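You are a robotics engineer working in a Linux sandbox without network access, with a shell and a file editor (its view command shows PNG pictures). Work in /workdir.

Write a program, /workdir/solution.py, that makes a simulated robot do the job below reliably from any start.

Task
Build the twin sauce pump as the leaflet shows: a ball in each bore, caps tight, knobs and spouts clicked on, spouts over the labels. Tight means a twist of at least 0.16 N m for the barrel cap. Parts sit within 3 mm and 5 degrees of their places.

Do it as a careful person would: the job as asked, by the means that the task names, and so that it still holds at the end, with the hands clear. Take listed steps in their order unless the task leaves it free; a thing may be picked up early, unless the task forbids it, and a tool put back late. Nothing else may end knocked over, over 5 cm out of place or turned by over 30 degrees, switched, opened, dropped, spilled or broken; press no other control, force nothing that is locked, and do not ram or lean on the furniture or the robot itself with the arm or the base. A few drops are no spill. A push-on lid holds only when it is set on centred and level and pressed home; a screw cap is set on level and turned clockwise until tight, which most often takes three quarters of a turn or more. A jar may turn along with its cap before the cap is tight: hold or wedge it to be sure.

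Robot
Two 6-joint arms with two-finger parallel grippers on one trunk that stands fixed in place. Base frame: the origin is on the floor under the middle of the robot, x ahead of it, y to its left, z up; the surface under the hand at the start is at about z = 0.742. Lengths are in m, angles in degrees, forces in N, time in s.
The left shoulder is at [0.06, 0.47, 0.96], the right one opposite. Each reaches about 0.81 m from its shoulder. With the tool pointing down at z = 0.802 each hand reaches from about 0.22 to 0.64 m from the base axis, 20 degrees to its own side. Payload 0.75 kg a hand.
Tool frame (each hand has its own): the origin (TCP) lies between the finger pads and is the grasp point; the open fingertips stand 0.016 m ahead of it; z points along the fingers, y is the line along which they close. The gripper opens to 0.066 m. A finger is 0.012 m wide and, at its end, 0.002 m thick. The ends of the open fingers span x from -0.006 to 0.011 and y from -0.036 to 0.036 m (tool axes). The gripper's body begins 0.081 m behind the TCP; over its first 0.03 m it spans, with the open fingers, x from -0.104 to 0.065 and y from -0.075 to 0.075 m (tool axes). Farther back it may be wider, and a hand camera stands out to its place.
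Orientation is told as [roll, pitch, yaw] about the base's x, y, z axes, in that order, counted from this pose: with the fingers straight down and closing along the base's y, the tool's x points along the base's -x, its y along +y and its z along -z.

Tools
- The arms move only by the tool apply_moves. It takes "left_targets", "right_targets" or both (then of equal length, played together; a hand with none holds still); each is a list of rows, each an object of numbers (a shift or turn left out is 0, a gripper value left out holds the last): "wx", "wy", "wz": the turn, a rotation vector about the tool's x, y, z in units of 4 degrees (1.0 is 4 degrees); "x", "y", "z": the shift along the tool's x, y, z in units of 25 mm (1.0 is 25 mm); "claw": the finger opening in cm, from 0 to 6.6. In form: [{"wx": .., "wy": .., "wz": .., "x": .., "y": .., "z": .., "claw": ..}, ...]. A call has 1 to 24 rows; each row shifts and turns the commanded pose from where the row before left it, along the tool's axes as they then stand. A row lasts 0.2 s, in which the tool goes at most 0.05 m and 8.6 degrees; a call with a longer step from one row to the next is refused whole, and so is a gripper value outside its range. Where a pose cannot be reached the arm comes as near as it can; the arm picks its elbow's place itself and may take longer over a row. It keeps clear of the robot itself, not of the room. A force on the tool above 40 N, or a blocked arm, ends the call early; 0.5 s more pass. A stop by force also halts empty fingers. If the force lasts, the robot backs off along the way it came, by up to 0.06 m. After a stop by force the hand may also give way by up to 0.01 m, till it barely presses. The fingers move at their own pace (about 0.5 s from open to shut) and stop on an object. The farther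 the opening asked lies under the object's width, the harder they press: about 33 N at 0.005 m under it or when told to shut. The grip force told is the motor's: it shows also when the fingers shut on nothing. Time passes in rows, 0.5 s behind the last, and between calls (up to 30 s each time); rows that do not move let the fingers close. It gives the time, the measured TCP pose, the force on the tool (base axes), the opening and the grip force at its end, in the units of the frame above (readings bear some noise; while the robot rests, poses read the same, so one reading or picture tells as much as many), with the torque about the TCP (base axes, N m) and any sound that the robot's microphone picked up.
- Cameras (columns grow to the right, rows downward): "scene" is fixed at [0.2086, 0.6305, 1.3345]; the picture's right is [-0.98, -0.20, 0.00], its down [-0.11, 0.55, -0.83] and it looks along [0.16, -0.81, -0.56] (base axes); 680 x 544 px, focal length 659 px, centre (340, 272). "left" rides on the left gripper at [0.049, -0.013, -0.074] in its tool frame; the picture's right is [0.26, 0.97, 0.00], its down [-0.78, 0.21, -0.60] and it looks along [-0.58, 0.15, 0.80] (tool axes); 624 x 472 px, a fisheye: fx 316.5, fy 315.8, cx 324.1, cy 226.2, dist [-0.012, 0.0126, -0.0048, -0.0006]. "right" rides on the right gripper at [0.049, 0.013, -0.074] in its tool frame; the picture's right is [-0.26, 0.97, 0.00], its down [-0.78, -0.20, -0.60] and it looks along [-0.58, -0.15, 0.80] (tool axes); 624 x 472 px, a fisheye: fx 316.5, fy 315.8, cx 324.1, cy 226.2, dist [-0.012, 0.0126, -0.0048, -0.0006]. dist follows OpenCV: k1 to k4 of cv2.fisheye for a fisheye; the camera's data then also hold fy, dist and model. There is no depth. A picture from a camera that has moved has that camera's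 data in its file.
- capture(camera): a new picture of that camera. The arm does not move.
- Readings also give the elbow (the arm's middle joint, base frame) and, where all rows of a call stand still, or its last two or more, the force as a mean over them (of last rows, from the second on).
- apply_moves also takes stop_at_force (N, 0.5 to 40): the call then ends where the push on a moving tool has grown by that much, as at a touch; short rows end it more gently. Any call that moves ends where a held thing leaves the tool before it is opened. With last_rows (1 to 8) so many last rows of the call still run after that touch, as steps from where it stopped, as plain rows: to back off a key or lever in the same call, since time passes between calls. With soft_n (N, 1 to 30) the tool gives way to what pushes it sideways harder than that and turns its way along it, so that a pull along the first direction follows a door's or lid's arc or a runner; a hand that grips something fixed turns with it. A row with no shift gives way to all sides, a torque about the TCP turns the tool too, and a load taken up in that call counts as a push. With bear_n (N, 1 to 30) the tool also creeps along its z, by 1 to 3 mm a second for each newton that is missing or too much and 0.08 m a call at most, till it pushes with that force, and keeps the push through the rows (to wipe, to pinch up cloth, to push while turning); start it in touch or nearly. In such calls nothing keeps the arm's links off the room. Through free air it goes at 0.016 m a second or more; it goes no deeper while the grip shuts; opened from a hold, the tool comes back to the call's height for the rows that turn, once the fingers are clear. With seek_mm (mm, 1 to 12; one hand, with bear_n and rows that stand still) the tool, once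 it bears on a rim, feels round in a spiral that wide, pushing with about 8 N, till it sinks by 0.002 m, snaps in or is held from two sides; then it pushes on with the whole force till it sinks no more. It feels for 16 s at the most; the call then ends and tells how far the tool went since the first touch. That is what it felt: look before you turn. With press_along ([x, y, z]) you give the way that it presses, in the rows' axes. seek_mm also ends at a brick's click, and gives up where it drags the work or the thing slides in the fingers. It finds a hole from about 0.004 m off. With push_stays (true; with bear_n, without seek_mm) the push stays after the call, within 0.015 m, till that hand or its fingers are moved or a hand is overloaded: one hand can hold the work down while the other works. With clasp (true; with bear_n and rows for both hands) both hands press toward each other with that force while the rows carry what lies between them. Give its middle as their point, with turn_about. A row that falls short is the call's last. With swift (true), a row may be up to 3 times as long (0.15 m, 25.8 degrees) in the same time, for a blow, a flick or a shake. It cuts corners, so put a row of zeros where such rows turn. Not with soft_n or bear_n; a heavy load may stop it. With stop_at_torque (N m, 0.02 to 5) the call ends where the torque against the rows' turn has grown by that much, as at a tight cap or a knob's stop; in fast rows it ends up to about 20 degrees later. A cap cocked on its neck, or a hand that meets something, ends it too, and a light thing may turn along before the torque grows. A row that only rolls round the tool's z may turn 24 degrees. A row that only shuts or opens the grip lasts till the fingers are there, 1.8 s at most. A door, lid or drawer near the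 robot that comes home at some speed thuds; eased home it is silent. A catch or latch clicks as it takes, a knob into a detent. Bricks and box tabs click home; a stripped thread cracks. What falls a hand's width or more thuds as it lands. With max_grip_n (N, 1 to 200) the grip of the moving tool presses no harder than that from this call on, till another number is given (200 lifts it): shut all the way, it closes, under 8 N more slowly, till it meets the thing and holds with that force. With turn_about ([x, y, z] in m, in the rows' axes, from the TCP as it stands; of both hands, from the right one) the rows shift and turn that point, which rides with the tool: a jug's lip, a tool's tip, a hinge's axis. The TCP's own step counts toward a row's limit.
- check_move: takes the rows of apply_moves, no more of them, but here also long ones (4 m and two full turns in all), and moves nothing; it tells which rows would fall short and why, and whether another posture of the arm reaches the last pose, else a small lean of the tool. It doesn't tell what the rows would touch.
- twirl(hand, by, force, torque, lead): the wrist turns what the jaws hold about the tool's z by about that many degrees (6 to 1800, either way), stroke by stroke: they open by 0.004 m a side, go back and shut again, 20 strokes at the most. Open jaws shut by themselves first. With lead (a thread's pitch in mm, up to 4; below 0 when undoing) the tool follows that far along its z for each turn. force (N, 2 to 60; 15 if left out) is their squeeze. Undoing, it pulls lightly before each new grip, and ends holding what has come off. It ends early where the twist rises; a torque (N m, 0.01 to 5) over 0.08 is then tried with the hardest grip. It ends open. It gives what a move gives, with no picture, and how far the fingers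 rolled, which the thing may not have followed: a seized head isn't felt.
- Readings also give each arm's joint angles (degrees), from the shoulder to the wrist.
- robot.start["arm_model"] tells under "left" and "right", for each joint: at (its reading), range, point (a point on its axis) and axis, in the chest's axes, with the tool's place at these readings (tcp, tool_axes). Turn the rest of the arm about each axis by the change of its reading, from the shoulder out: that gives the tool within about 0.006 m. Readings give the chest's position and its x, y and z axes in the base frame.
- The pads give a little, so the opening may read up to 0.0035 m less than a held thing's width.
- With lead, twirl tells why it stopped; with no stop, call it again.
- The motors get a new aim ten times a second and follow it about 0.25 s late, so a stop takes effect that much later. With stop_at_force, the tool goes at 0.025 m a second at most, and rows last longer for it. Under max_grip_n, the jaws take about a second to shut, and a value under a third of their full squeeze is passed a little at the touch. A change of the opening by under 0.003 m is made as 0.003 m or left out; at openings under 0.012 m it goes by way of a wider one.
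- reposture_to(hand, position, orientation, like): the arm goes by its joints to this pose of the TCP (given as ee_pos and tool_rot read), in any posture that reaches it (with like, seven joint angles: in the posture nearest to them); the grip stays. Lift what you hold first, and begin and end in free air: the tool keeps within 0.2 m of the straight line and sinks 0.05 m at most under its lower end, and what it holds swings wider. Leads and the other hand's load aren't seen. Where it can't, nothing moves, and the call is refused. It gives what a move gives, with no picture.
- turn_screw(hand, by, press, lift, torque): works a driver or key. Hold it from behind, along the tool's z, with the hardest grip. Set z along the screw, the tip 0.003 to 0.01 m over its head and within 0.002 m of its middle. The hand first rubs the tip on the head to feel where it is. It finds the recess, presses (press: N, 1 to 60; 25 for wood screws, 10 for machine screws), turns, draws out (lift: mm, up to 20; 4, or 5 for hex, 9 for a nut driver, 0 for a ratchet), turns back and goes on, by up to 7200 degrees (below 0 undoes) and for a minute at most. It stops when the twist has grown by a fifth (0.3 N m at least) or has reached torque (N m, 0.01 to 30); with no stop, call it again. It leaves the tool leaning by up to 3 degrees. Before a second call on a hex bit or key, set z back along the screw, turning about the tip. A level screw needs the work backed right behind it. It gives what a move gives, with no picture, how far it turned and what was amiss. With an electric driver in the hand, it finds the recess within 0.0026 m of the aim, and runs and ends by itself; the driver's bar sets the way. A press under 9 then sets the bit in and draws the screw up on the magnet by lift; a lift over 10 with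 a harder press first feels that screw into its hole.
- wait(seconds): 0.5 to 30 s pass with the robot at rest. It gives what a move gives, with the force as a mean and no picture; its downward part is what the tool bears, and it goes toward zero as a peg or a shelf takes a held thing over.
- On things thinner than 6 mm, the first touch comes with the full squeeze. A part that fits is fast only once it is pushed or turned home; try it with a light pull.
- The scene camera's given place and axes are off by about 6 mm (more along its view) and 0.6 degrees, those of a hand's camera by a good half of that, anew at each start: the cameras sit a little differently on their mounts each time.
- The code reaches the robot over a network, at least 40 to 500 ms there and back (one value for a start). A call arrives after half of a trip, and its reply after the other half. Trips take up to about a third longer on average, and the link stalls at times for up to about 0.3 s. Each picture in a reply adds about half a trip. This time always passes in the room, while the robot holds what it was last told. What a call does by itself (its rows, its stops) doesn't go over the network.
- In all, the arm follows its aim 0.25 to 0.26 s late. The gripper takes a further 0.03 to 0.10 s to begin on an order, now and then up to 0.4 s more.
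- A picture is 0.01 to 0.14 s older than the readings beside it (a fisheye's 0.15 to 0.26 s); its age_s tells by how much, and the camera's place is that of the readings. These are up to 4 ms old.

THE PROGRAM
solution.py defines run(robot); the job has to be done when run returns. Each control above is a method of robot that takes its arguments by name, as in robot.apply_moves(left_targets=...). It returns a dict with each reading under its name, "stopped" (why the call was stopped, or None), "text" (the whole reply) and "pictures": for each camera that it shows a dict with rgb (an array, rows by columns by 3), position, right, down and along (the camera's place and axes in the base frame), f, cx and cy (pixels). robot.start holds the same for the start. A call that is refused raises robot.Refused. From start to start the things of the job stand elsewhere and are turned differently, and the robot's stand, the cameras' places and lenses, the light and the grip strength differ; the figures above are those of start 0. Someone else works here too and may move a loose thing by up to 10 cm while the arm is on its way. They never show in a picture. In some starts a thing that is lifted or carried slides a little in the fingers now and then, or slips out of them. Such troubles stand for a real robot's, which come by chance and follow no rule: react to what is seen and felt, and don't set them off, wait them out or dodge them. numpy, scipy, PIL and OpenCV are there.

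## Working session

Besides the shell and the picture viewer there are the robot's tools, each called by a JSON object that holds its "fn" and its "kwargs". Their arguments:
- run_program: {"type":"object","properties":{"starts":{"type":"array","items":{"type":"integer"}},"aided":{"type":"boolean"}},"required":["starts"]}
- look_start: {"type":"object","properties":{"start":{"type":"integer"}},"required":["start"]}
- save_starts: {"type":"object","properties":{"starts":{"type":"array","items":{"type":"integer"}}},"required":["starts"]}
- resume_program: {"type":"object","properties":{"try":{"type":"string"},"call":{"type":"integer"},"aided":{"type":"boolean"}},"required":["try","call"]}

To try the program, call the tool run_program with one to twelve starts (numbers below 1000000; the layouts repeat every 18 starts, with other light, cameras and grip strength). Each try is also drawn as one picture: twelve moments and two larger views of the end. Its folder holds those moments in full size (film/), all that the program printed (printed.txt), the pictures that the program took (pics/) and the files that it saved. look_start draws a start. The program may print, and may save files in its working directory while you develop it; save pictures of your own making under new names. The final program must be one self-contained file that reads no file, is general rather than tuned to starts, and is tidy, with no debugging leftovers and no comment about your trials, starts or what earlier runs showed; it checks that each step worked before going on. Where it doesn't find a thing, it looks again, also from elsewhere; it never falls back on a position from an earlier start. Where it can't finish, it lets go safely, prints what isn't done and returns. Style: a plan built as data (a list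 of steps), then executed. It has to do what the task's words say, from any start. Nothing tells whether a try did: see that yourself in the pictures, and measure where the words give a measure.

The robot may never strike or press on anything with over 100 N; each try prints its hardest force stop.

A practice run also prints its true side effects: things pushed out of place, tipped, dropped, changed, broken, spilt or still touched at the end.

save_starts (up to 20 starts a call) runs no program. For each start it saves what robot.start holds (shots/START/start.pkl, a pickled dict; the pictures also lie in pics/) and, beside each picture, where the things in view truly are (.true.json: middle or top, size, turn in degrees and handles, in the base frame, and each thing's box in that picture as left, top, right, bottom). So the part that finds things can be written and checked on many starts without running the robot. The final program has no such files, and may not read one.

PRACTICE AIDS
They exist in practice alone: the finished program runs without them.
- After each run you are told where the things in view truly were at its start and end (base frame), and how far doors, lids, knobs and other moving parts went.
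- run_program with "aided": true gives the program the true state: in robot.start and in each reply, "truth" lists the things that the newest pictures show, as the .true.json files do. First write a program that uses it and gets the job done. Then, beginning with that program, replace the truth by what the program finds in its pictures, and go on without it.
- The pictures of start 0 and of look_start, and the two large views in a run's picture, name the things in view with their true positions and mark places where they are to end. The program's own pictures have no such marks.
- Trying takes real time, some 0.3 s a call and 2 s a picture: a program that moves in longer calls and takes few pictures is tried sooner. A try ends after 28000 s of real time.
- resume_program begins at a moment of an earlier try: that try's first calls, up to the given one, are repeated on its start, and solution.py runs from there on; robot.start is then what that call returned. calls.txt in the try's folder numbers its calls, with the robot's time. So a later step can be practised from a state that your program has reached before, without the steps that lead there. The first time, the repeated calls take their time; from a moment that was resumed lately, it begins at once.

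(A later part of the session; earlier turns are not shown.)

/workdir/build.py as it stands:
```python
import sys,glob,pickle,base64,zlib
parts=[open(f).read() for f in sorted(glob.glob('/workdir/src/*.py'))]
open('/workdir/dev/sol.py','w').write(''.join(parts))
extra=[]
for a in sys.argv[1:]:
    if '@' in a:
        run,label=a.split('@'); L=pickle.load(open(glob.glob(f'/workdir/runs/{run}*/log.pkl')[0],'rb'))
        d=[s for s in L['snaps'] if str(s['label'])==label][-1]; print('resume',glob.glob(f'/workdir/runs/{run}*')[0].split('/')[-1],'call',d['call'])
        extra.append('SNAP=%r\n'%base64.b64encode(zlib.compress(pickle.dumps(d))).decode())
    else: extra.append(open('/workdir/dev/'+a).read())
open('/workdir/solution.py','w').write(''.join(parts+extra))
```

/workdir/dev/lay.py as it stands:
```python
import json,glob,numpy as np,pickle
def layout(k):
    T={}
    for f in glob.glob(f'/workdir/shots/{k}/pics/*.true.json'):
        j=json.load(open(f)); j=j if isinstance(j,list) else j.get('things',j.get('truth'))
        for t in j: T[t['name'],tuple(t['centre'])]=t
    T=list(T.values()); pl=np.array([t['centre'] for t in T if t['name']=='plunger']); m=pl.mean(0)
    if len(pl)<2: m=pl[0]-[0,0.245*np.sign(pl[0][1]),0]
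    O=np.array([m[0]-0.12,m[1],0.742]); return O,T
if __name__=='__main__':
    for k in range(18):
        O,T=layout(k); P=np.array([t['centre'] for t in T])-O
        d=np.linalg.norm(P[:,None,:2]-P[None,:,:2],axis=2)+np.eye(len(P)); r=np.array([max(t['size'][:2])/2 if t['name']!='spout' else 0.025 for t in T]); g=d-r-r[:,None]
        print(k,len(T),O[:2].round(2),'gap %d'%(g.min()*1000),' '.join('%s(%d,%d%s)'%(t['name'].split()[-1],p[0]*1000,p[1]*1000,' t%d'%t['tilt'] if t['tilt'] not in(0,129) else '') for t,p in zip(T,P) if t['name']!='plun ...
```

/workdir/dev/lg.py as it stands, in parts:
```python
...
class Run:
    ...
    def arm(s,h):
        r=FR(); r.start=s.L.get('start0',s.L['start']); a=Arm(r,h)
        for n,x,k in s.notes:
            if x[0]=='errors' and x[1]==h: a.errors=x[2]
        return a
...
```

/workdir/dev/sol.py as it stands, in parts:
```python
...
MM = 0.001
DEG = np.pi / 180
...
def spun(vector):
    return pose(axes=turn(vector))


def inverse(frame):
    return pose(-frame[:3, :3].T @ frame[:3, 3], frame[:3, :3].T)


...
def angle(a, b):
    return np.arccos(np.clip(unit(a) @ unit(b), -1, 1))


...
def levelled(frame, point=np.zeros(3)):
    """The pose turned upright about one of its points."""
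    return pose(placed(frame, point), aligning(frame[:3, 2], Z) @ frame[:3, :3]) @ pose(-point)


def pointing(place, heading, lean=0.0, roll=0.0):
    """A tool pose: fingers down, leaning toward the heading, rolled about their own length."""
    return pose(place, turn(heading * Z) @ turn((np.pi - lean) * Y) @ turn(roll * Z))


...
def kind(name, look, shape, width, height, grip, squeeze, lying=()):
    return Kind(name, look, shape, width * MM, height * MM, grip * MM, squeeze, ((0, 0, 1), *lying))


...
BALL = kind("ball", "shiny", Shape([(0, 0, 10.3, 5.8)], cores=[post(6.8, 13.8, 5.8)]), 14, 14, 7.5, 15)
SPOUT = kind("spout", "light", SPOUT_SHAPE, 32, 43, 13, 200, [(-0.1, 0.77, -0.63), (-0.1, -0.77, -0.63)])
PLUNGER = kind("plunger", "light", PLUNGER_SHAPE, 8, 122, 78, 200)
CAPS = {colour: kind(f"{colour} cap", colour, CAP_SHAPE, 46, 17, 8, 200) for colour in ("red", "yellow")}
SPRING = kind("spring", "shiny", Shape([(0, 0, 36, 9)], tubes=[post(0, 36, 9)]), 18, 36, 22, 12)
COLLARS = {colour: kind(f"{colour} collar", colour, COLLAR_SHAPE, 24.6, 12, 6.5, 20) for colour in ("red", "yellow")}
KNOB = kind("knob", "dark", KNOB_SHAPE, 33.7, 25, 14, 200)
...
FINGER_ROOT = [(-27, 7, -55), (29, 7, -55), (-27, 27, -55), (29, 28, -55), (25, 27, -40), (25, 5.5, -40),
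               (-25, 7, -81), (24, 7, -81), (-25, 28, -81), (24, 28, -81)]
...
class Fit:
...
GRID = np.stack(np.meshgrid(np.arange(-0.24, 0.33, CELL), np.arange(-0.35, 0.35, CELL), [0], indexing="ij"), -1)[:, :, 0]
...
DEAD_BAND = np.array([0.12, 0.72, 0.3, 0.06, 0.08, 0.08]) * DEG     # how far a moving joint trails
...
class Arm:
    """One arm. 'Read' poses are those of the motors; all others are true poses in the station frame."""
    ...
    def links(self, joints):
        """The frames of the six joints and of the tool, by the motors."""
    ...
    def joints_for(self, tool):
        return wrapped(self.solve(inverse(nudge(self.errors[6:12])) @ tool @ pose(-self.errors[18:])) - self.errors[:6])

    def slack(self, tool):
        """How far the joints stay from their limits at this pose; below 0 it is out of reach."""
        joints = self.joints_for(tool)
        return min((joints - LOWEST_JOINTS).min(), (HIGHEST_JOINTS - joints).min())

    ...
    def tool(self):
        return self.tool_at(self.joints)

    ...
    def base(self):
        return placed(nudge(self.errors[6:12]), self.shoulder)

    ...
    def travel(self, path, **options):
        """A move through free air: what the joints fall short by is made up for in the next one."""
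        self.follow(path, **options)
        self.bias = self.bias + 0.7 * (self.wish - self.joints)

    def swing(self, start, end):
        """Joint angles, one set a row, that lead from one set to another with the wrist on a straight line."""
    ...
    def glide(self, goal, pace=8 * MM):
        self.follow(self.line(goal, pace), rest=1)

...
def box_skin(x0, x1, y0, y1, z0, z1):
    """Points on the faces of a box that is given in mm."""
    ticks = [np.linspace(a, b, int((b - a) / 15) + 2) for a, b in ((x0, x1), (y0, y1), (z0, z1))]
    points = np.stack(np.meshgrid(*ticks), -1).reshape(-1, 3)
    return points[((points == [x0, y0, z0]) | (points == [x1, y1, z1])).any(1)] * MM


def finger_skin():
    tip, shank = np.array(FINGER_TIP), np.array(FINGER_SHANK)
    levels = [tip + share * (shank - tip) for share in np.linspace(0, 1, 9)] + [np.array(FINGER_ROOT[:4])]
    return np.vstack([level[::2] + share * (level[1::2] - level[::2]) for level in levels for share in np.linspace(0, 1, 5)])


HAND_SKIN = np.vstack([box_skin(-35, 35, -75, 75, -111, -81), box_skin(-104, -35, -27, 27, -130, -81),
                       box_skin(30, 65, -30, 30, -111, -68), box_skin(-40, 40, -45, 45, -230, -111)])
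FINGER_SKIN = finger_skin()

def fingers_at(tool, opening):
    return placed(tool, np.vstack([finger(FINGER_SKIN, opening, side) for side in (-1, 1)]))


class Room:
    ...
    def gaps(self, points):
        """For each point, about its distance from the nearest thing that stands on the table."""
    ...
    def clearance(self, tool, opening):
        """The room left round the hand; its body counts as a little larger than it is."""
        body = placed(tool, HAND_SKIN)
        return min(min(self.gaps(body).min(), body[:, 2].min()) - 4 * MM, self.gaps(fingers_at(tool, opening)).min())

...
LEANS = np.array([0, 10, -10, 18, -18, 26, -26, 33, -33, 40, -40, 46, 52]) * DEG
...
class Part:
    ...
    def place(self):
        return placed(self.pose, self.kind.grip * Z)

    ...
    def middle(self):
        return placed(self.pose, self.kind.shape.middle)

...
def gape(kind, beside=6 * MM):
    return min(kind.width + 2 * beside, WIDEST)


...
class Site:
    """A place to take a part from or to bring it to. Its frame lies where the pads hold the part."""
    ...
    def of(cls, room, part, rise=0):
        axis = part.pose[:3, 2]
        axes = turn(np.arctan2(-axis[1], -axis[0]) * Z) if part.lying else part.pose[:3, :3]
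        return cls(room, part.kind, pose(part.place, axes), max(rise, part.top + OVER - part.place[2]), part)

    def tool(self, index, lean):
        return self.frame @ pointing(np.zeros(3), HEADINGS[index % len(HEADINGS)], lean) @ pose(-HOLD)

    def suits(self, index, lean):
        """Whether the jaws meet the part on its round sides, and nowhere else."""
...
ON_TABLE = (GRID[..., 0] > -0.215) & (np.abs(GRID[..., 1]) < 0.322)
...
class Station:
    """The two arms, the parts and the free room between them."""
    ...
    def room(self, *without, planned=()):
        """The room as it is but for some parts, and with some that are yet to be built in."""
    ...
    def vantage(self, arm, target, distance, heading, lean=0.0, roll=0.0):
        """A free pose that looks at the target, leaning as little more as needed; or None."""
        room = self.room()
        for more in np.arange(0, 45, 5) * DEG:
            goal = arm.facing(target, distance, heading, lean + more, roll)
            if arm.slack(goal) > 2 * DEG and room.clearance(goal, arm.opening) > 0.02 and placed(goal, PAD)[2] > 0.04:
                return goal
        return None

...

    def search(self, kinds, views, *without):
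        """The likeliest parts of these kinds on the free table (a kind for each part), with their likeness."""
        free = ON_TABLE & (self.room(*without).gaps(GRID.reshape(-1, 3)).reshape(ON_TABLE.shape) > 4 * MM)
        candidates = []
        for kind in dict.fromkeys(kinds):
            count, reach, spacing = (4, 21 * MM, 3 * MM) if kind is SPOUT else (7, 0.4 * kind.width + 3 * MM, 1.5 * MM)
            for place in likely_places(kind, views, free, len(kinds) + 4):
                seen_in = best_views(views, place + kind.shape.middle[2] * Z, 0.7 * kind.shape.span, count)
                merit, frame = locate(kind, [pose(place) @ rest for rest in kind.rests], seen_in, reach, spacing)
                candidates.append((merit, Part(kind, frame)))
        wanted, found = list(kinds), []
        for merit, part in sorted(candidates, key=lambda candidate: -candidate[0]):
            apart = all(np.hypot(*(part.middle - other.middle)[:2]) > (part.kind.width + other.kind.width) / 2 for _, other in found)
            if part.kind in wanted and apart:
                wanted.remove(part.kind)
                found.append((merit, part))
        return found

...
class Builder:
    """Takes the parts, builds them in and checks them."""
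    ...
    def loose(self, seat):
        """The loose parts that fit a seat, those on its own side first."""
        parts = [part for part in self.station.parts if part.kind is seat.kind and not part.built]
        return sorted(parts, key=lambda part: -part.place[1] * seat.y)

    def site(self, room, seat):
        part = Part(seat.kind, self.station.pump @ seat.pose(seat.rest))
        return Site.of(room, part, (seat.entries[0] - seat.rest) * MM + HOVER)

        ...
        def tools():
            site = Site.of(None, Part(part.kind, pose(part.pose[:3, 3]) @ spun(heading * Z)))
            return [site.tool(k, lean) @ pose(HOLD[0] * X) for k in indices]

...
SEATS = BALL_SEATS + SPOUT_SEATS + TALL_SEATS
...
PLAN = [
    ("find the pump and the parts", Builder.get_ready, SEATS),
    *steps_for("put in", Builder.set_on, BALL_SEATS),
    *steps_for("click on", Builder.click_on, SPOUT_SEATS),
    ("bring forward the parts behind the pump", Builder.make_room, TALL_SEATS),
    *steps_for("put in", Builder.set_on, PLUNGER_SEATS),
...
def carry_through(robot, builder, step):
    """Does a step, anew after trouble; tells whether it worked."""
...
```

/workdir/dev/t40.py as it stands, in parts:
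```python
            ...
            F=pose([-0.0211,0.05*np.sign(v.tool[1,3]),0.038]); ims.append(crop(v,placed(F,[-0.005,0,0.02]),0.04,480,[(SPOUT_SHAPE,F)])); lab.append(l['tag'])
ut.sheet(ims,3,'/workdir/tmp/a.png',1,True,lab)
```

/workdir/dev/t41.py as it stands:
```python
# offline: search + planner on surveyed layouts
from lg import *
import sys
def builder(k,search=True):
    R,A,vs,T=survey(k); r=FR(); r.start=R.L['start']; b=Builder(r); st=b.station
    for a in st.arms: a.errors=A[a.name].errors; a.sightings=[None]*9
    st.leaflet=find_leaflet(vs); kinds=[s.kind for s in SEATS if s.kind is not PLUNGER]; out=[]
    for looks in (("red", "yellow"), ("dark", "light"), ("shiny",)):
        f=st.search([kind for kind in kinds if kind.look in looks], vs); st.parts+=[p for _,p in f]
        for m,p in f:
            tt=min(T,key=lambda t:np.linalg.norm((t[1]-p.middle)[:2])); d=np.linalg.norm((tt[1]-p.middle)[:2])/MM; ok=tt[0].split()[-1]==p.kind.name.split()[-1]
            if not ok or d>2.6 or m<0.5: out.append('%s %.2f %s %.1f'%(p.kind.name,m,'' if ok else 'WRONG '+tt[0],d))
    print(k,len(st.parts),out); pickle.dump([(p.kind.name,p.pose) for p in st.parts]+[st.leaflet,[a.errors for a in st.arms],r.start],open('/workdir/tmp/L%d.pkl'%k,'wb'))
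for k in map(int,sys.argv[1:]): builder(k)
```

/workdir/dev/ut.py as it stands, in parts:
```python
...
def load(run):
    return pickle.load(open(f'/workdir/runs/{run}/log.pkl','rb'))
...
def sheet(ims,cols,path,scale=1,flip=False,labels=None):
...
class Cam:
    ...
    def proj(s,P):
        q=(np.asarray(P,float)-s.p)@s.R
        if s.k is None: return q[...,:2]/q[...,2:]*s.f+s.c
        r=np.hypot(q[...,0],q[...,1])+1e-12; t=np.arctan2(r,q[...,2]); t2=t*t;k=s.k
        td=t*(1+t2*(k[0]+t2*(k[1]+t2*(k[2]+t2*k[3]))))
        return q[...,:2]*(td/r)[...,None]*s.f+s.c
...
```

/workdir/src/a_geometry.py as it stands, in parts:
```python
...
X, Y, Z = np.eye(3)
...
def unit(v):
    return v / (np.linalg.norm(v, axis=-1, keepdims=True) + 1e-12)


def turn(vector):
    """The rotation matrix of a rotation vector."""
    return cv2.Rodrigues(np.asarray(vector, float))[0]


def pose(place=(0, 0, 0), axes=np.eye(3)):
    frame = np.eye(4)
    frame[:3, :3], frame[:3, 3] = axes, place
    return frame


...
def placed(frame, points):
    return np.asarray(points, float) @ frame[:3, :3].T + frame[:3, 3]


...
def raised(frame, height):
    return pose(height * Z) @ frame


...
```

```bash
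cd /workdir; python3 - <<'E'
p='src/h_station.py'; s=open(p).read()
s=s.replace('''        free = ON_TABLE & (self.room(*without).gaps(GRID.reshape(-1, 3)).reshape(ON_TABLE.shape) > 4 * MM)
''','''        room = self.room()
        free = ON_TABLE & (room.gaps(GRID.reshape(-1, 3)).reshape(ON_TABLE.shape) > 4 * MM)
''').replace("def search(self, kinds, views, *without):","def search(self, kinds, views):")
s=s.replace('''            if part.kind in wanted and apart:''','''            if part.kind in wanted and apart and room.gaps(part.middle[None] * [1, 1, 0]) > min(0.4 * part.kind.width, 8 * MM):''')
open(p,'w').write(s)
E
python3 build.py; cd dev; python3 t41.py 13; cat > t42.py <<'E'
# dry run on a kinematic mock
from sol import *
import sol,pickle,sys,time
np.set_printoptions(precision=1,suppress=True,linewidth=200)
KINDS_={k.name:k for k in [BALL,SPOUT,PLUNGER,SPRING,KNOB,*CAPS.values(),*COLLARS.values()]}
class Mock:
    class Refused(Exception): pass
    def __init__(s,start): s.start=start; s.n=0; s.rows=0; s.pics=0
def send(self,path,opening=None,rest=2,**o):
    self.robot.n+=1; self.robot.rows+=len(path)+rest
    for q in path: self.joints=np.clip(self.joints,q-DEAD_BAND,q+DEAD_BAND); self.aim=self.links(q)[-1]
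    if opening is not None: self.opening=opening
Arm.send=send
def look(self): self.robot.pics+=1; return 1
Arm.look=look; Arm.bear=lambda s,p,f: setattr(s,'snapped',True)
Station.sight=lambda s,p,v: True; Station.track_pump=lambda s,v:None; Builder.holds=lambda s,a,p:True
sol.fit_shape=lambda sh,g,*a,**k: Fit(g,None,1,100)
def shut(self,arm,part): arm.opening=part.kind.width; arm.load=inverse(arm.tool)@part.pose
Builder.shut=shut
LOG=[]
_c=Builder.carry_out
def carry(self,part,move):
    q=[move.arm.joints_for(t)[2]/DEG for t in(move.taking,move.setting)]; l=[angle(t[:3,2],-Z)/DEG for t in(move.taking,move.setting)]; far=np.hypot(*(move.setting[:2,3]-[0,0]))
    pump=abs(move.setting[0,3])<0.06 and abs(move.setting[1,3])<0.09
    if move.cost>2.5 or not pump: LOG.append('%s%s(%d,%d)%s c%.1f l%d/%d e%d/%d'%(move.arm.name[0].upper(),part.kind.name.split()[-1],*part.place[:2]/MM,'' if pump else '>(%d,%d)'%tuple(move.setting[:2,3]/MM),move.cost,*l,*q))
    return _c(self,part,move)
Builder.carry_out=carry
_r=Builder.roll_up
def roll(self,arm,part): _r(self,arm,part); part.pose=levelled(part.pose)@spun(np.random.uniform(-1,1)*Z)
Builder.roll_up=roll
def stroke(self,arm,tools):
    self.tt=getattr(self,'tt',0)
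    if self.tt==0: LOG.append('screw %s l%d n%d'%(arm.name[0],angle(tools[0][:3,2],-Z)/DEG+.5,len(tools)))
    for c,t in enumerate(tools[1:],1):
        arm.glide(t); self.tt+=15
        if self.tt>=720:
            if c<=2: self.tt=0
            return c
Builder.stroke=stroke
for k in map(int,sys.argv[1:]):
    *parts,lf,errs,start=pickle.load(open('/workdir/tmp/L%d.pkl'%k,'rb')); r=Mock(start); b=Builder(r); st=b.station; st.leaflet=lf; st.parts=[Part(KINDS_[n],p) for n,p in parts]; np.random.seed(k)
    for a,e in zip(st.arms,errs): a.errors=e; a.sightings=[None]*9; a.joints=a.wish=a.joints_for(pointing(a.base*[1,1,0]+[0.21,-a.side*0.05,0.28],0))
    LOG.clear(); t0=time.time(); ok=all(carry_through(r,b,s) for s in PLAN[1:])
    print(k,ok,'pump',(-st.arms[0].base[:2]+[0.06,0.47]).round(2).tolist(),'calls',r.n,'rows',r.rows,'pics',r.pics,'t%.0f'%(time.time()-t0),'; '.join(LOG),flush=True)
E
(python3 t42.py 0 1 2 3 4 5 6 7 > /tmp/a.txt 2>&1 & python3 t42.py 8 9 12 13 14 15 16 > /tmp/b.txt 2>&1; wait; cat /tmp/a.txt /tmp/b.txt | cut -c1-900 | uniq)
```

```text
13 16 ['spout 0.70  2.8', 'ball 0.59  2.9']
0 True pump [0.45, -0.09] calls 689 rows 3075 pics 68 t15 Lball(-128,266) c3.4 l26/26 e82/38; Rspout(-126,188)>(-141,-220) c0.5 l40/35 e60/93; Rspout(-162,-141)>(-122,221) c0.5 l40/35 e83/51; Rspout(-128,210) c5.2 l32/33 e33/97; Rcap(110,37)>(-37,-175) c10.1 l26/26 e33/68; screw r l18 n8; screw r l0 n21
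1 True pump [0.4, 0.01] calls 663 rows 3251 pics 64 t14 Rball(95,-45) c3.4 l18/18 e41/77; Rspout(-107,-73)>(-15,-248) c4.0 l26/49 e48/68; Rspout(-137,-211)>(-71,-240) c5.7 l0/0 e114/108; Rspout(-74,-240)>(-113,-248) c0.4 l40/35 e81/88; screw l l0 n21; screw r l0 n21
2 True pump [0.39, 0.06] calls 691 rows 3192 pics 68 t14 Lspout(-135,110)>(14,213) c5.7 l0/0 e106/98; Lspout(15,210)>(21,203) c0.5 l40/35 e74/61; Lspout(-141,-130)>(21,203) c0.7 l40/35 e50/61; screw l l0 n21; screw l l10 n8; Rspring(130,-56) c3.6 l33/33 e40/51
Trouble with 'put in the ball at x = -21, y = -50 mm': no hand gets at the ball
3 False pump [0.35, 0.01] calls 66 rows 408 pics 9 t4 Rball(177,-177) c5.1 l10/10 e64/52
4 True pump [0.4, -0.04] calls 693 rows 3189 pics 68 t14 Lspout(-129,76)>(-57,167) c5.6 l0/0 e74/86; Lspout(-59,165)>(-145,246) c0.5 l40/35 e76/86; Rspout(-37,-167)>(-76,204) c1.8 l33/42 e61/45; Lspout(-79,193) c4.1 l33/33 e115/39; screw l l18 n8; screw r l0 n21
Trouble with 'put in the ball at x = -21, y = -50 mm': no hand gets at the ball
5 False pump [0.49, 0.05] calls 63 rows 276 pics 9 t3 Lball(-171,-105) c2.8 l26/26 e71/42
Trouble with 'put in the ball at x = -21, y = -50 mm': no hand gets at the ball
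6 False pump [0.44, 0.06] calls 64 rows 303 pics 9 t2 Rball(-51,-183) c2.5 l18/18 e92/37
Trouble with 'put in the ball at x = -21, y = -50 mm': no hand gets at the ball
7 False pump [0.45, -0.09] calls 66 rows 322 pics 9 t5 Rball(164,14) c6.4 l33/33 e36/79
8 True pump [0.45, 0.11] calls 660 rows 2999 pics 65 t13 Rball(-60,-276) c4.1 l33/33 e88/40; Lball(96,-23) c5.5 l10/10 e31/61; Lspout(-124,85)>(-139,192) c0.8 l33/42 e114/89; Rspout(62,-196)>(-142,-112) c1.0 l33/42 e73/64; Rplunger(120,-245) c2.6 l33/33 e66/40; screw l l0 n20; screw l l10 n9; Lspring(109,23) c3.9 l33/33 e38/55; Lcollar(-2,-171) c3.3 l26/26 e35/67
9 True pump [0.4, 0.11] calls 653 rows 2955 pics 64 t13 Lspout(-129,232)>(-117,211) c5.7 l0/0 e130/126; Lspout(-120,209)>(-111,235) c0.5 l40/35 e108/102; Lspout(-108,-132)>(-95,249) c1.0 l33/42 e86/95; screw l l0 n21; screw l l0 n20; Lspring(154,-85) c3.1 l26/26 e34/78
12 True pump [0.45, 0.11] calls 702 rows 3172 pics 69 t15 Rball(74,-123) c3.6 l33/33 e52/54; Lspout(-90,172)>(-149,48) c5.5 l0/0 e106/98; Lspout(-149,45)>(-141,175) c0.5 l40/35 e71/90; Rspout(-97,-156)>(-140,-167) c0.7 l40/35 e69/57; Rplunger(120,-245) c2.8 l33/33 e66/39; screw l l0 n20; Lcap(-112,-245) c2.6 l33/33 e46/70; screw l l10 n7; Rspring(33,-250) c3.4 l40/40 e66/49; Rcollar(84,-301) c5.1 l33/33 e54/37; Rknob(21,-302) c3.4 l40/40 e58/46
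13 True pump [0.41, 0.06] calls 675 rows 3153 pics 66 t13 Lball(81,247) c3.6 l26/26 e101/60; Lspout(-126,0)>(-128,233) c0.7 l40/35 e98/98; Rspout(106,-78)>(-129,-245) c0.6 l33/42 e51/73; Lcap(112,7) c3.0 l10/10 e38/52; screw l l0 n21; screw r l18 n8
Trouble with 'click on the spout at x = -21, y = -50 mm': no hand gets at the spout
14 False pump [0.4, 0.06] calls 132 rows 702 pics 17 t5 Rball(141,-87) c3.9 l33/33 e51/50; Rspout(-53,-259)>(-145,-231) c0.5 l40/35 e81/78; Rspout(-141,-225) c4.8 l39/40 e85/37
Trouble with 'click on the spout at x = -21, y = -50 mm': no hand gets at the spout
15 False pump [0.45, 0.11] calls 151 rows 710 pics 19 t5 Lspout(-177,114)>(-135,176) c5.7 l0/0 e114/118; Lspout(-134,179)>(-126,175) c0.5 l40/35 e96/88
16 True pump [0.39, 0.01] calls 663 rows 3173 pics 64 t12 Lspout(-152,28)>(-14,224) c9.7 l18/18 e94/86; Lspout(-15,224)>(-8,218) c0.4 l40/35 e67/63; Rspout(-166,-150)>(-125,-119) c1.2 l40/35 e102/72; screw l l0 n21; screw r l0 n22
```

```bash
cd /workdir/dev; python3 - <<'E'
s=open('t42.py').read()
s=s.replace("    print(k,ok,","""    if not ok:
        seat=[s for s in SEATS if s not in b.seated][0]; p=b.loose(seat)[0]; room=st.room(p); print('   part',p.place/MM,p.tilt/DEG,np.arctan2(-p.pose[1,2],-p.pose[0,2])/DEG,'leaflet',np.array(lf)/MM,[(q.kind.name,((q.place-p.place)[:2]/MM).round().tolist()) for q in st.parts if 0<np.linalg.norm(q.place-p.place)<0.08])
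        for nm,S in(('take',Site.of(room,p)),('seat',b.site(room,seat))):
          for a in st.arms:
            o=[]
            for l in LEANS:
                T=[S.tool(j,l) for j in range(24) if S.suits(j,l)]; T=[t for t in T if min(a.slack(t),a.slack(raised(t,S.rise)))>0]
                if T: o.append('%d:%d f%.1f c%.0f'%(round(l/DEG),len(T),fingers_at(T[0],p.kind.width)[:,2].min()/MM,max(min(room.clearance(t,gape(p.kind)),room.clearance(raised(t,S.rise),gape(p.kind,15*MM))-4*MM) for t in T)/MM))
            print('   ',nm,a.name,' '.join(o))
    print(k,ok,""")
open('t42.py','w').write(s)
E
python3 t42.py 3 5 6 7 14 15 | cut -c1-400 | uniq
```

```text
Trouble with 'put in the ball at x = -21, y = -50 mm': no hand gets at the ball
   part [ 110.  -290.     7.5] 0.00011459665254114654 -180.0 leaflet [-231.  189.] [('spout', [-67.0, 7.0])]
    take left 
    take right 0:22 f4.0 c-2 10:22 f3.2 c-2 -10:22 f3.2 c-3 18:22 f2.6 c-3 -18:23 f2.7 c0 26:19 f2.2 c-4 -26:20 f2.2 c-3 33:18 f1.8 c-4 -33:21 f1.9 c-5 40:18 f1.6 c-3 -40:18 f1.7 c-6 46:14 f1.5 c-4 52:12 f1.4 c-5
    seat left 0:22 f55.2 c7 10:13 f54.4 c6 -10:11 f54.4 c6 18:13 f53.8 c6 -18:12 f53.9 c6 26:12 f53.4 c5 -26:11 f53.4 c5 33:12 f53.0 c5 -33:11 f53.1 c5 40:10 f52.8 c5 -40:9 f52.9 c1 46:9 f52.7 c4 52:8 f52.6 c4
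    seat right 0:22 f55.2 c7 10:22 f54.4 c6 -10:22 f54.4 c6 18:22 f53.8 c6 -18:23 f53.9 c6 26:22 f53.4 c5 -26:20 f53.4 c5 33:17 f53.0 c5 -33:15 f53.1 c5 40:14 f52.8 c5 -40:14 f52.9 c5 46:12 f52.7 c4 52:12 f52.6 c4
3 False pump [0.35, 0.01] calls 66 rows 408 pics 9 t4 Rball(177,-177) c5.1 l10/10 e64/52
Trouble with 'put in the ball at x = -21, y = -50 mm': no hand gets at the ball
   part [167.5 222.    7.5] 0.00011459665254114654 -180.0 leaflet [-211.  209.] []
    take left 18:6 f2.6 c-5 -18:5 f2.7 c-4 26:7 f2.2 c-6 -26:7 f2.2 c-5 33:8 f1.8 c-5 -33:7 f1.9 c-4 40:6 f1.6 c-6 -40:6 f1.7 c-6 46:5 f1.5 c-7 52:5 f1.4 c-7
    take right 
    seat left 10:2 f54.4 c6 -10:3 f54.4 c6 18:8 f53.8 c6 -18:6 f53.9 c6 26:9 f53.4 c5 -26:8 f53.4 c5 33:9 f53.0 c5 -33:8 f53.1 c5 40:7 f52.8 c5 -40:7 f52.9 c5 46:7 f52.7 c4 52:7 f52.6 c4
    seat right 18:5 f53.8 c6 -18:4 f53.9 c6 26:7 f53.4 c5 -26:7 f53.4 c5 33:8 f53.0 c5 -33:7 f53.1 c5 40:9 f52.8 c5 -40:8 f52.9 c5 46:7 f52.7 c4 52:7 f52.6 c4
5 False pump [0.49, 0.05] calls 63 rows 276 pics 9 t3 Lball(-171,-105) c2.8 l26/26 e71/42
Trouble with 'put in the ball at x = -21, y = -50 mm': no hand gets at the ball
   part [ 133.5 -113.5    7.5] 0.00011459665254114654 -180.0 leaflet [-211.  209.] []
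    take left 
    take right 26:3 f2.2 c-3 -26:2 f2.2 c-3 33:5 f1.8 c-1 -33:4 f1.9 c-3 40:6 f1.6 c-3 -40:5 f1.7 c-4 46:4 f1.5 c-5 52:4 f1.4 c-8
    seat left 0:15 f55.2 c7 10:12 f54.4 c6 -10:10 f54.4 c6 18:12 f53.8 c6 -18:10 f53.9 c6 26:12 f53.4 c5 -26:10 f53.4 c5 33:12 f53.0 c5 -33:12 f53.1 c5 40:10 f52.8 c5 -40:10 f52.9 c5 46:9 f52.7 c4 52:8 f52.6 c4
    seat right 10:8 f54.4 c6 -10:8 f54.4 c6 18:10 f53.8 c6 -18:8 f53.9 c6 26:10 f53.4 c5 -26:8 f53.4 c5 33:10 f53.0 c5 -33:10 f53.1 c5 40:8 f52.8 c5 -40:8 f52.9 c5 46:8 f52.7 c4 52:8 f52.6 c4
6 False pump [0.44, 0.06] calls 64 rows 303 pics 9 t2 Rball(-51,-183) c2.5 l18/18 e92/37
Trouble with 'put in the ball at x = -21, y = -50 mm': no hand gets at the ball
   part [133.5  61.5   7.5] 0.00011459665254114654 -180.0 leaflet [-211.  209.] []
    take left 
    take right -33:1 f1.9 c-10 40:3 f1.6 c-8 -40:4 f1.7 c-15 46:3 f1.5 c-8 52:2 f1.4 c-12
    seat left 40:3 f52.8 c5 -40:2 f52.9 c5 46:3 f52.7 c4 52:3 f52.6 c4
    seat right 0:22 f55.2 c7 10:22 f54.4 c6 -10:22 f54.4 c6 18:22 f53.8 c6 -18:23 f53.9 c6 26:22 f53.4 c5 -26:20 f53.4 c5 33:17 f53.0 c5 -33:16 f53.1 c5 40:15 f52.8 c5 -40:14 f52.9 c5 46:13 f52.7 c4 52:11 f52.6 c4
7 False pump [0.45, -0.09] calls 66 rows 322 pics 9 t5 Rball(164,14) c6.4 l33/33 e36/79
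Trouble with 'click on the spout at x = -21, y = -50 mm': no hand gets at the spout
   part [277.6 213.7  17.1] 129.05477141179279 -112.39959465988711 leaflet [-263.  157.] []
    take left 
    take right 
    seat left 0:12 f49.5 c10 10:9 f48.7 c10 -10:9 f48.7 c10 18:8 f48.1 c10 -18:5 f48.2 c10 26:5 f47.7 c10 -26:5 f47.7 c10 33:5 f47.3 c10 -33:5 f47.4 c10 40:5 f47.1 c10 -40:4 f47.2 c10 46:4 f47.0 c10 52:4 f46.9 c10
    seat right 0:12 f49.5 c10 10:7 f48.7 c10 -10:7 f48.7 c10 18:7 f48.1 c10 -18:5 f48.2 c10 26:5 f47.7 c10 -26:5 f47.7 c10 33:4 f47.3 c10 -33:4 f47.4 c10 40:4 f47.1 c10 -40:4 f47.2 c10 46:4 f47.0 c10 52:4 f46.9 c10
14 False pump [0.4, 0.06] calls 132 rows 702 pics 17 t5 Rball(141,-87) c3.9 l33/33 e51/50; Rspout(-53,-259)>(-145,-231) c0.5 l40/35 e81/78; Rspout(-141,-225) c4.8 l39/40 e85/37
Trouble with 'click on the spout at x = -21, y = -50 mm': no hand gets at the spout
   part [135.6  73.7  17.1] 129.05477141179279 -112.39959465988711 leaflet [-211.  209.] []
    take left 
    take right 
    seat left 0:12 f49.5 c10 10:11 f48.7 c10 -10:10 f48.7 c10 18:8 f48.1 c10 -18:6 f48.2 c10 26:5 f47.7 c10 -26:5 f47.7 c10 33:5 f47.3 c10 -33:5 f47.4 c10 40:4 f47.1 c10 -40:4 f47.2 c10 46:4 f47.0 c10 52:4 f46.9 c10
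    seat right 26:1 f47.7 c10 -26:1 f47.7 c10 33:1 f47.3 c10 -33:1 f47.4 c10 40:2 f47.1 c10 -40:2 f47.2 c10 46:2 f47.0 c10 52:2 f46.9 c10
15 False pump [0.45, 0.11] calls 151 rows 710 pics 19 t5 Lspout(-177,114)>(-135,176) c5.7 l0/0 e114/118; Lspout(-134,179)>(-126,175) c0.5 l40/35 e96/88
```

```bash
cd /workdir; cat > dev/x6.py <<'E'

def run(robot):
    import pickle
    arm=Arm(robot,'left'); arm.errors[:]=0; cam=robot.start['pictures']['scene']; C=np.array(cam['position']); out=[]
    for mid,z in(((0.36,0.33,1.12),None),):
        mid=np.array(mid); d=unit(mid-C); z=unit(X-d*(X@d))
        for roll,op in((0,66),(45,66),(90,66),(90,20),(135,66),(180,66),(-90,20),(-45,20)):
            R=np.stack([np.cross(d,z),d,z],1)@turn(roll*DEG*Z); T=pose(mid+0.09*z,R)
            if arm.slack(T)<-0.2: print('skip',roll,arm.joints_for(T)/DEG); continue
            arm.travel(arm.swing(arm.joints,arm.joints_for(T)),opening=op*MM,rest=4)
            out.append((roll,op,arm.read,robot.capture(camera='scene')['pictures']['scene']))
    pickle.dump(out,open('hand.pkl','wb'))
E
python3 build.py x6.py
```

```text
(no output)
```

{"fn": "run_program", "kwargs": {"starts": [0], "aided": true}}

```text
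start 0: the program ran to its end; ended at 44 s after 19 calls; force stops 0; side effects: none; picture: runs/028_start0/film.png
truly, at the start (base frame, m): valve ball middle [0.321, 0.178, 0.749], turned -19.0 degrees; valve ball middle [0.617, -0.178, 0.749], turned 89.0 degrees; plunger middle [0.57, 0.155, 0.815], turned 90.0 degrees; return spring middle [0.398, 0.113, 0.76], turned 58.0 degrees; portion collar middle [0.298, -0.031, 0.748], turned 19.0 degrees; valve ball middle [0.508, 0.088, 0.749], turned 154.0 degrees; valve ball middle [0.343, -0.026, 0.749], turned 22.0 degrees; plunger middle [0.57, -0.335, 0.815], turned 90.0 degrees; return spring middle [0.609, -0.267, 0.76], turned 130.0 degrees; portion collar middle [0.47, -0.239, 0.748], turned 120.0 degrees; barrel cap middle [0.561, -0.053, 0.75], turned 80.0 degrees; plunger knob middle [0.338, -0.14, 0.754], turned -64.0 degrees; spout middle [0.339, 0.094, 0.754], turned -85.0 degrees; barrel cap middle [0.415, -0.348, 0.75], turned -5.0 degrees; plunger knob middle [0.348, -0.232, 0.754], turned 13.0 degrees; spout middle [0.293, -0.215, 0.754], turned 5.0 degrees
truly, at the end (base frame, m): valve ball middle [0.321, 0.178, 0.749], turned -19.0 degrees; valve ball middle [0.617, -0.178, 0.749], turned 89.0 degrees; plunger middle [0.57, 0.155, 0.815], turned 90.0 degrees; return spring middle [0.398, 0.113, 0.76], turned 58.0 degrees; portion collar middle [0.298, -0.031, 0.748], turned 19.0 degrees; valve ball middle [0.508, 0.088, 0.749], turned 154.0 degrees; valve ball middle [0.343, -0.026, 0.749], turned 22.0 degrees; plunger middle [0.57, -0.335, 0.815], turned 90.0 degrees; return spring middle [0.609, -0.267, 0.76], turned 130.0 degrees; portion collar middle [0.47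, -0.239, 0.748], turned 120.0 degrees; barrel cap middle [0.561, -0.053, 0.75], turned 80.0 degrees; plunger knob middle [0.338, -0.14, 0.754], turned -64.0 degrees; spout middle [0.339, 0.094, 0.754], turned -85.0 degrees; barrel cap middle [0.415, -0.348, 0.75], turned -5.0 degrees; plunger knob middle [0.348, -0.232, 0.754], turned 13.0 degrees; spout middle [0.293, -0.215, 0.754], turned 5.0 degrees
```

```bash
cd /workdir/dev; cat ../runs/028_start0/printed.txt; cat > t43.py <<'E'
from lg import *
out=pickle.load(open('/workdir/runs/028_start0/hand.pkl','rb')); ims=[]
for roll,op,T,pic in out:
    if roll not in(0,90,180,-90): continue
    c=ut.Cam(pic); res=0.0005; zs=np.arange(-0.26,0.04,res); us=np.arange(0.13,-0.13,-res)
    ax=X if roll%180 else Y
    P=placed(T,zs[None,:,None]*Z+us[:,None,None]*ax); uv=c.proj(P).astype(np.float32)
    im=cv2.remap((255*(pic['rgb'][:,:,::-1]/255.)**0.55).astype(np.uint8),uv[...,0],uv[...,1],cv2.INTER_CUBIC)
    for z in range(-260,40,20):
        for u in range(-120,130,20): cv2.circle(im,(int((z+260)*2),int((130-u)*2)),1,(0,255,0),-1)
        cv2.putText(im,str(z),(int((z+260)*2)-10,515),0,0.35,(0,0,255),1)
    for u in range(-120,130,20): cv2.putText(im,str(u),(0,int((130-u)*2)),0,0.35,(0,0,255),1)
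    ims.append(im); print(roll,op,placed(inverse(T),c.p))
ut.sheet(ims,3,'/workdir/tmp/a.png')
E
python3 t43.py
```

```text
0 66 [ 0.01 -0.4  -0.09]
90 66 [-0.4  -0.   -0.09]
90 20 [-0.4  -0.   -0.09]
180 66 [-0.    0.4  -0.09]
-90 20 [ 0.4  -0.   -0.09]
```

View /workdir/tmp/a.png

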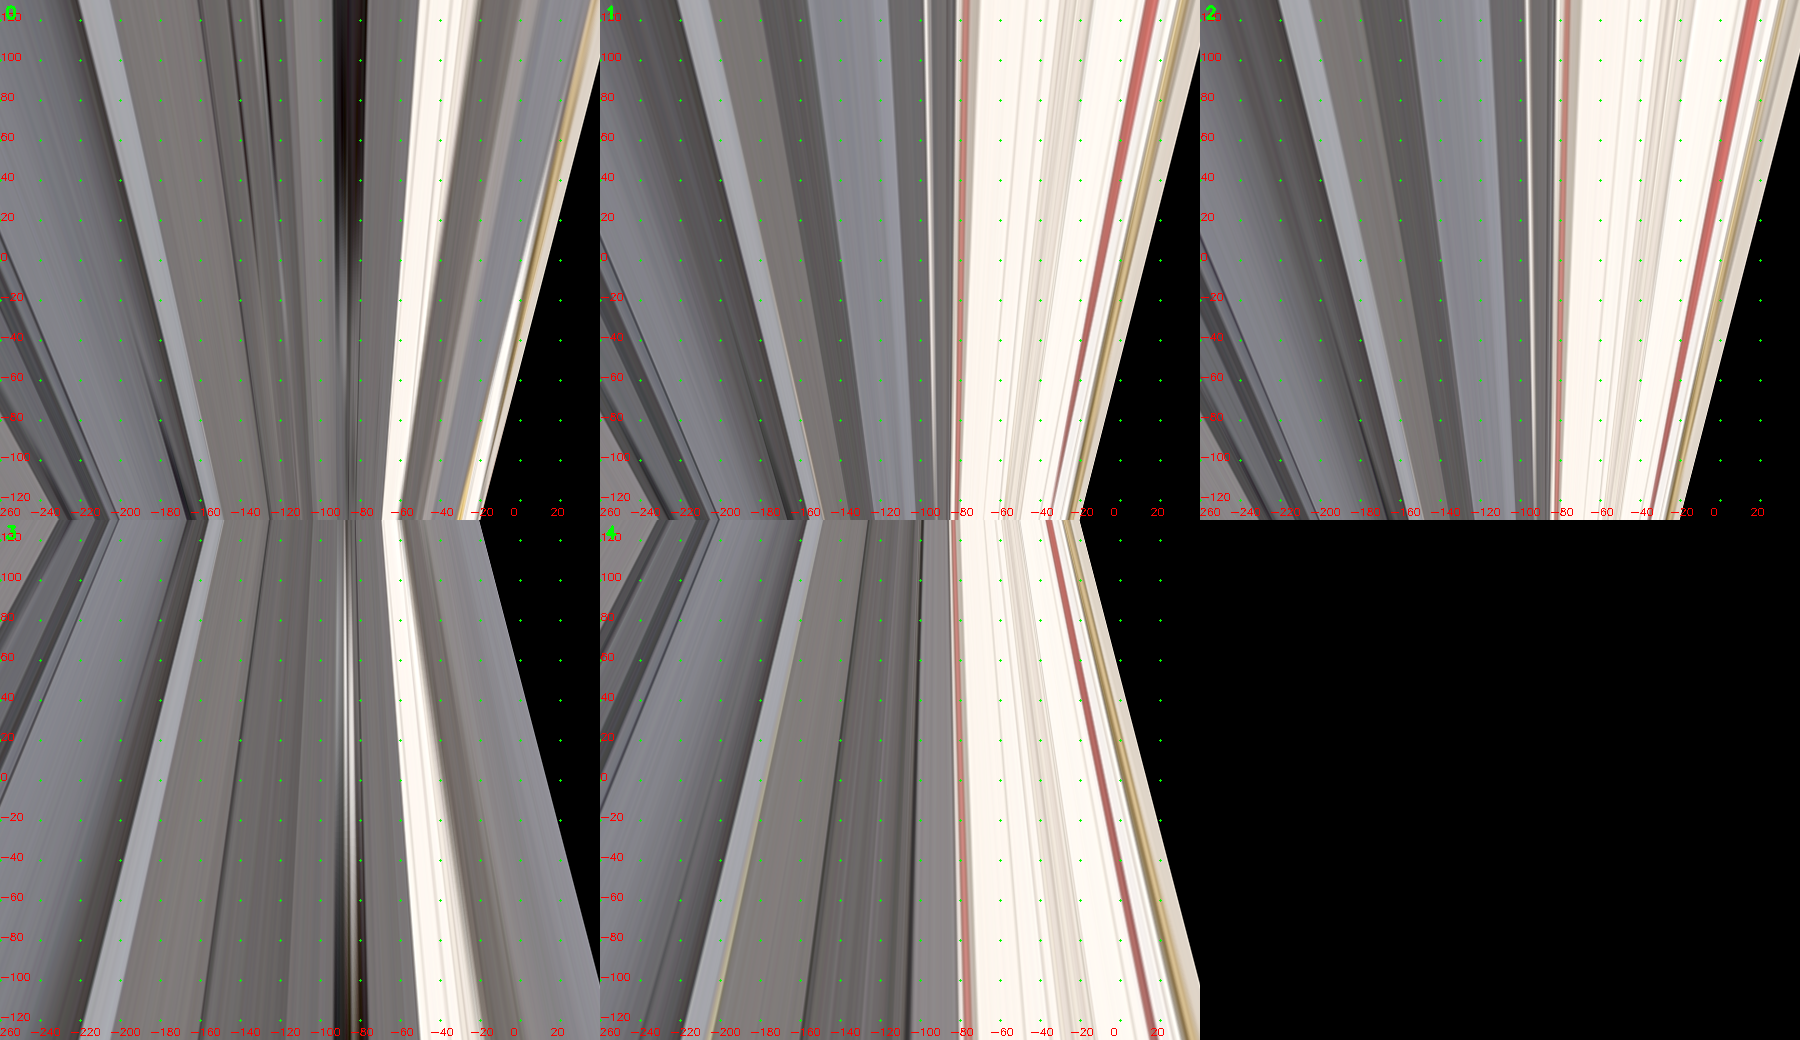

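```bash
cd /workdir/dev; sed -i 's/ax=X if roll%180 else Y/ax=Y if roll%180 else X/' t43.py; python3 t43.py
```

```text
0 66 [ 0.01 -0.4  -0.09]
90 66 [-0.4  -0.   -0.09]
90 20 [-0.4  -0.   -0.09]
180 66 [-0.    0.4  -0.09]
-90 20 [ 0.4  -0.   -0.09]
```

View /workdir/tmp/a.png

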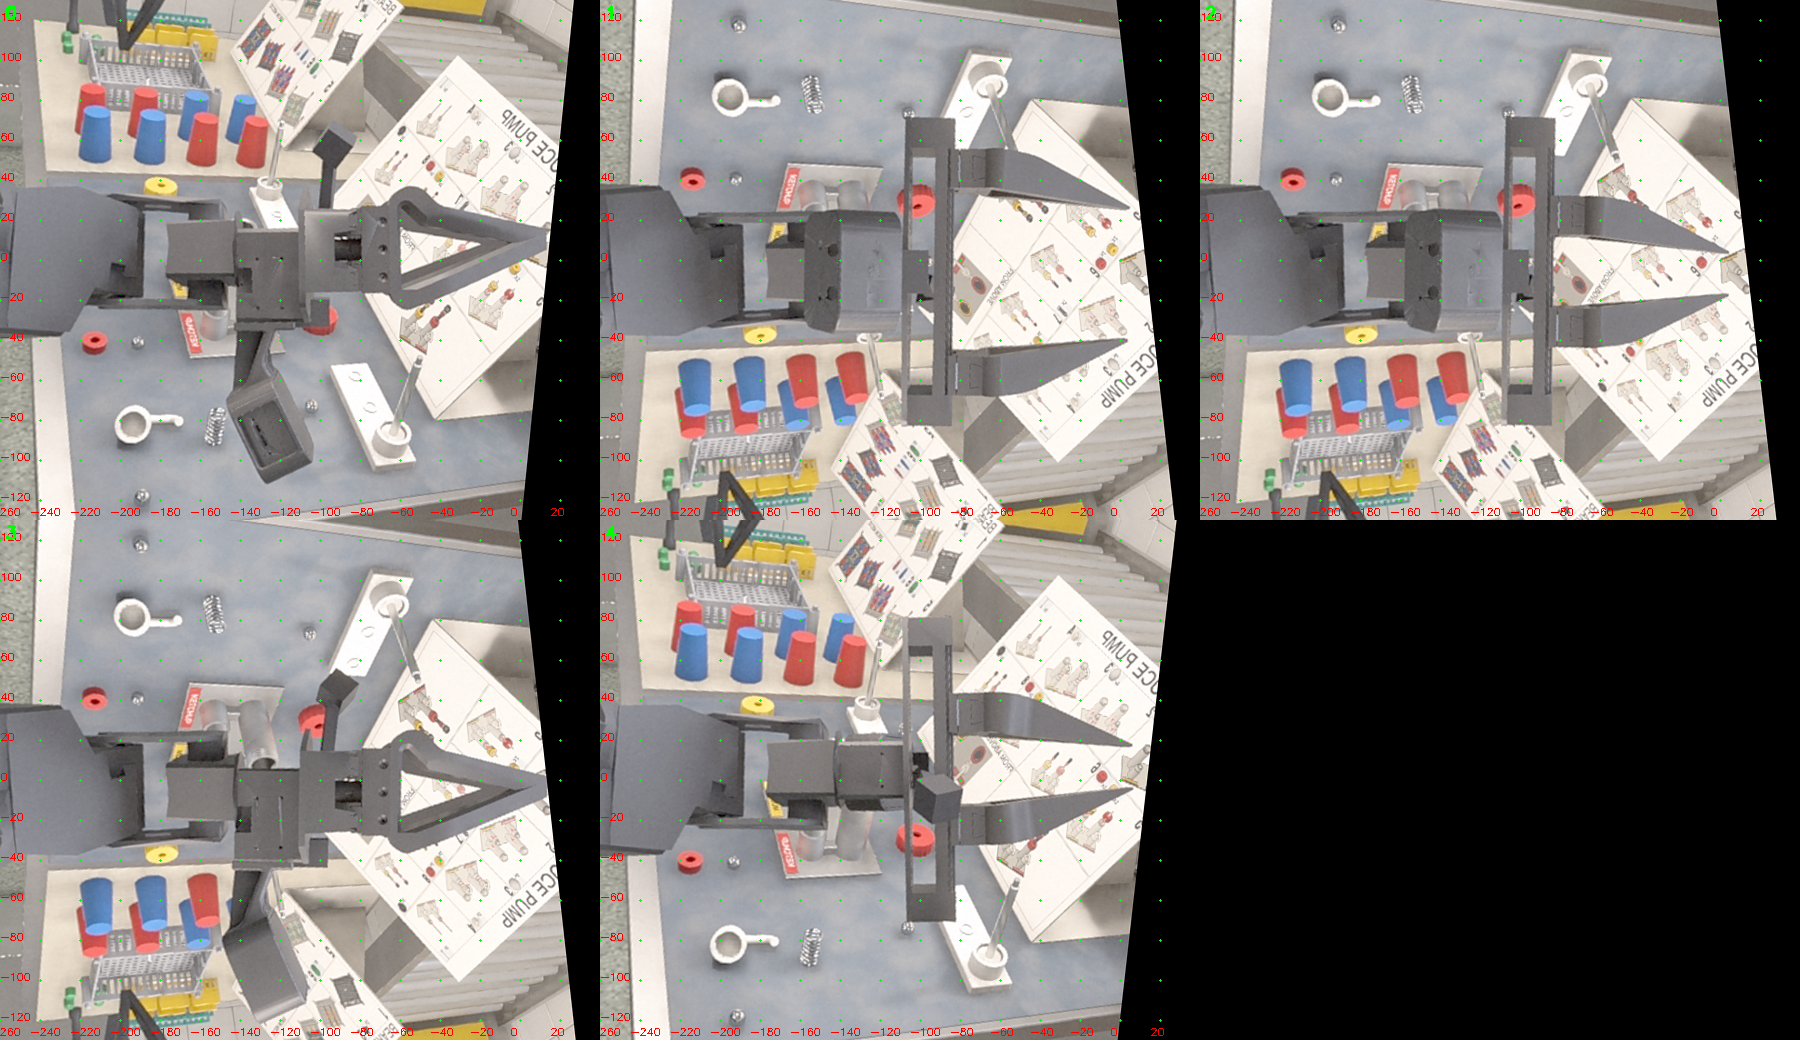

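```bash
cd /workdir; python3 - <<'E'
p='src/f_room.py'; s=open(p).read()
a=s.index("HAND_SKIN ="); b=s.index("FINGER_SKIN =")
s=s[:a]+'''# The fingers' rail, the camera, the motor, the housing opposite the camera, and the wrist.
HAND_SKIN = np.vstack([box_skin(-19, 19, -75, 75, -96, -71), box_skin(19, 63, -25, 25, -93, -69),
                       box_skin(-42, 20, -25, 25, -131, -84), box_skin(-105, -42, -25, 25, -135, -91),
                       box_skin(-30, 30, -30, 30, -185, -131), box_skin(-38, 38, -38, 38, -235, -185)])
'''+s[b:]
s=s.replace("int((b - a) / 15) + 2","int((b - a) / 11) + 2")
s=s.replace('''for share in np.linspace(0, 1, 9)] + [np.array(FINGER_ROOT[:4])]''','''for share in np.linspace(0, 1, 9)] + [np.array(FINGER_ROOT[:4])]''')
open(p,'w').write(s)
E
python3 build.py; cd dev; python3 -c "
from sol import *
print(len(HAND_SKIN))"; python3 t42.py 3 5 6 7 | cut -c1-400 | uniq | grep -v seat; python3 lay.py | grep -E '^(10|11|17) '
```

```text
1112
Trouble with 'put in the ball at x = -21, y = -50 mm': no hand gets at the ball
   part [ 110.  -290.     7.5] 0.00011459665254114654 -180.0 leaflet [-231.  189.] [('spout', [-67.0, 7.0])]
    take left 
    take right 0:22 f4.0 c-2 10:22 f3.2 c-1 -10:22 f3.2 c-3 18:22 f2.6 c-2 -18:23 f2.7 c-4 26:19 f2.2 c-7 -26:20 f2.2 c-7 33:18 f1.8 c-5 -33:21 f1.9 c-5 40:18 f1.6 c-3 -40:18 f1.7 c-6 46:14 f1.5 c-4 52:12 f1.4 c-3
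3 False pump [0.35, 0.01] calls 66 rows 389 pics 9 t5 
Trouble with 'put in the ball at x = -21, y = -50 mm': no hand gets at the ball
   part [167.5 222.    7.5] 0.00011459665254114654 -180.0 leaflet [-211.  209.] []
    take left 18:6 f2.6 c-6 -18:5 f2.7 c-7 26:7 f2.2 c-7 -26:7 f2.2 c-6 33:8 f1.8 c-8 -33:7 f1.9 c-7 40:6 f1.6 c-7 -40:6 f1.7 c-6 46:5 f1.5 c-7 52:5 f1.4 c-7
    take right 
5 False pump [0.49, 0.05] calls 63 rows 276 pics 9 t3 Lball(-171,-105) c2.8 l26/26 e71/42
Trouble with 'put in the ball at x = -21, y = -50 mm': no hand gets at the ball
   part [ 133.5 -113.5    7.5] 0.00011459665254114654 -180.0 leaflet [-211.  209.] []
    take left 
    take right 26:3 f2.2 c-3 -26:2 f2.2 c-3 33:5 f1.8 c-1 -33:4 f1.9 c-3 40:6 f1.6 c-3 -40:5 f1.7 c-4 46:4 f1.5 c-5 52:4 f1.4 c-6
6 False pump [0.44, 0.06] calls 64 rows 303 pics 9 t3 Rball(-51,-183) c2.5 l18/18 e92/37
Trouble with 'put in the ball at x = -21, y = -50 mm': no hand gets at the ball
   part [133.5  61.5   7.5] 0.00011459665254114654 -180.0 leaflet [-211.  209.] []
    take left 
    take right -33:1 f1.9 c-8 40:3 f1.6 c-6 -40:4 f1.7 c-9 46:3 f1.5 c-9 52:2 f1.4 c-9
7 False pump [0.45, -0.09] calls 66 rows 322 pics 9 t7 Rball(164,14) c5.7 l33/33 e36/79
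10 16 [0.45 0.01] gap 24 ball(162,222) ball(-43,299) spring(-183,-91) ball(64,-287)
11 16 [0.45 0.01] gap 29 ball(156,-195) ball(177,-252) cap(44,-288)
17 16 [0.45 0.01] gap 22 ball(-22,-124 t174)
```

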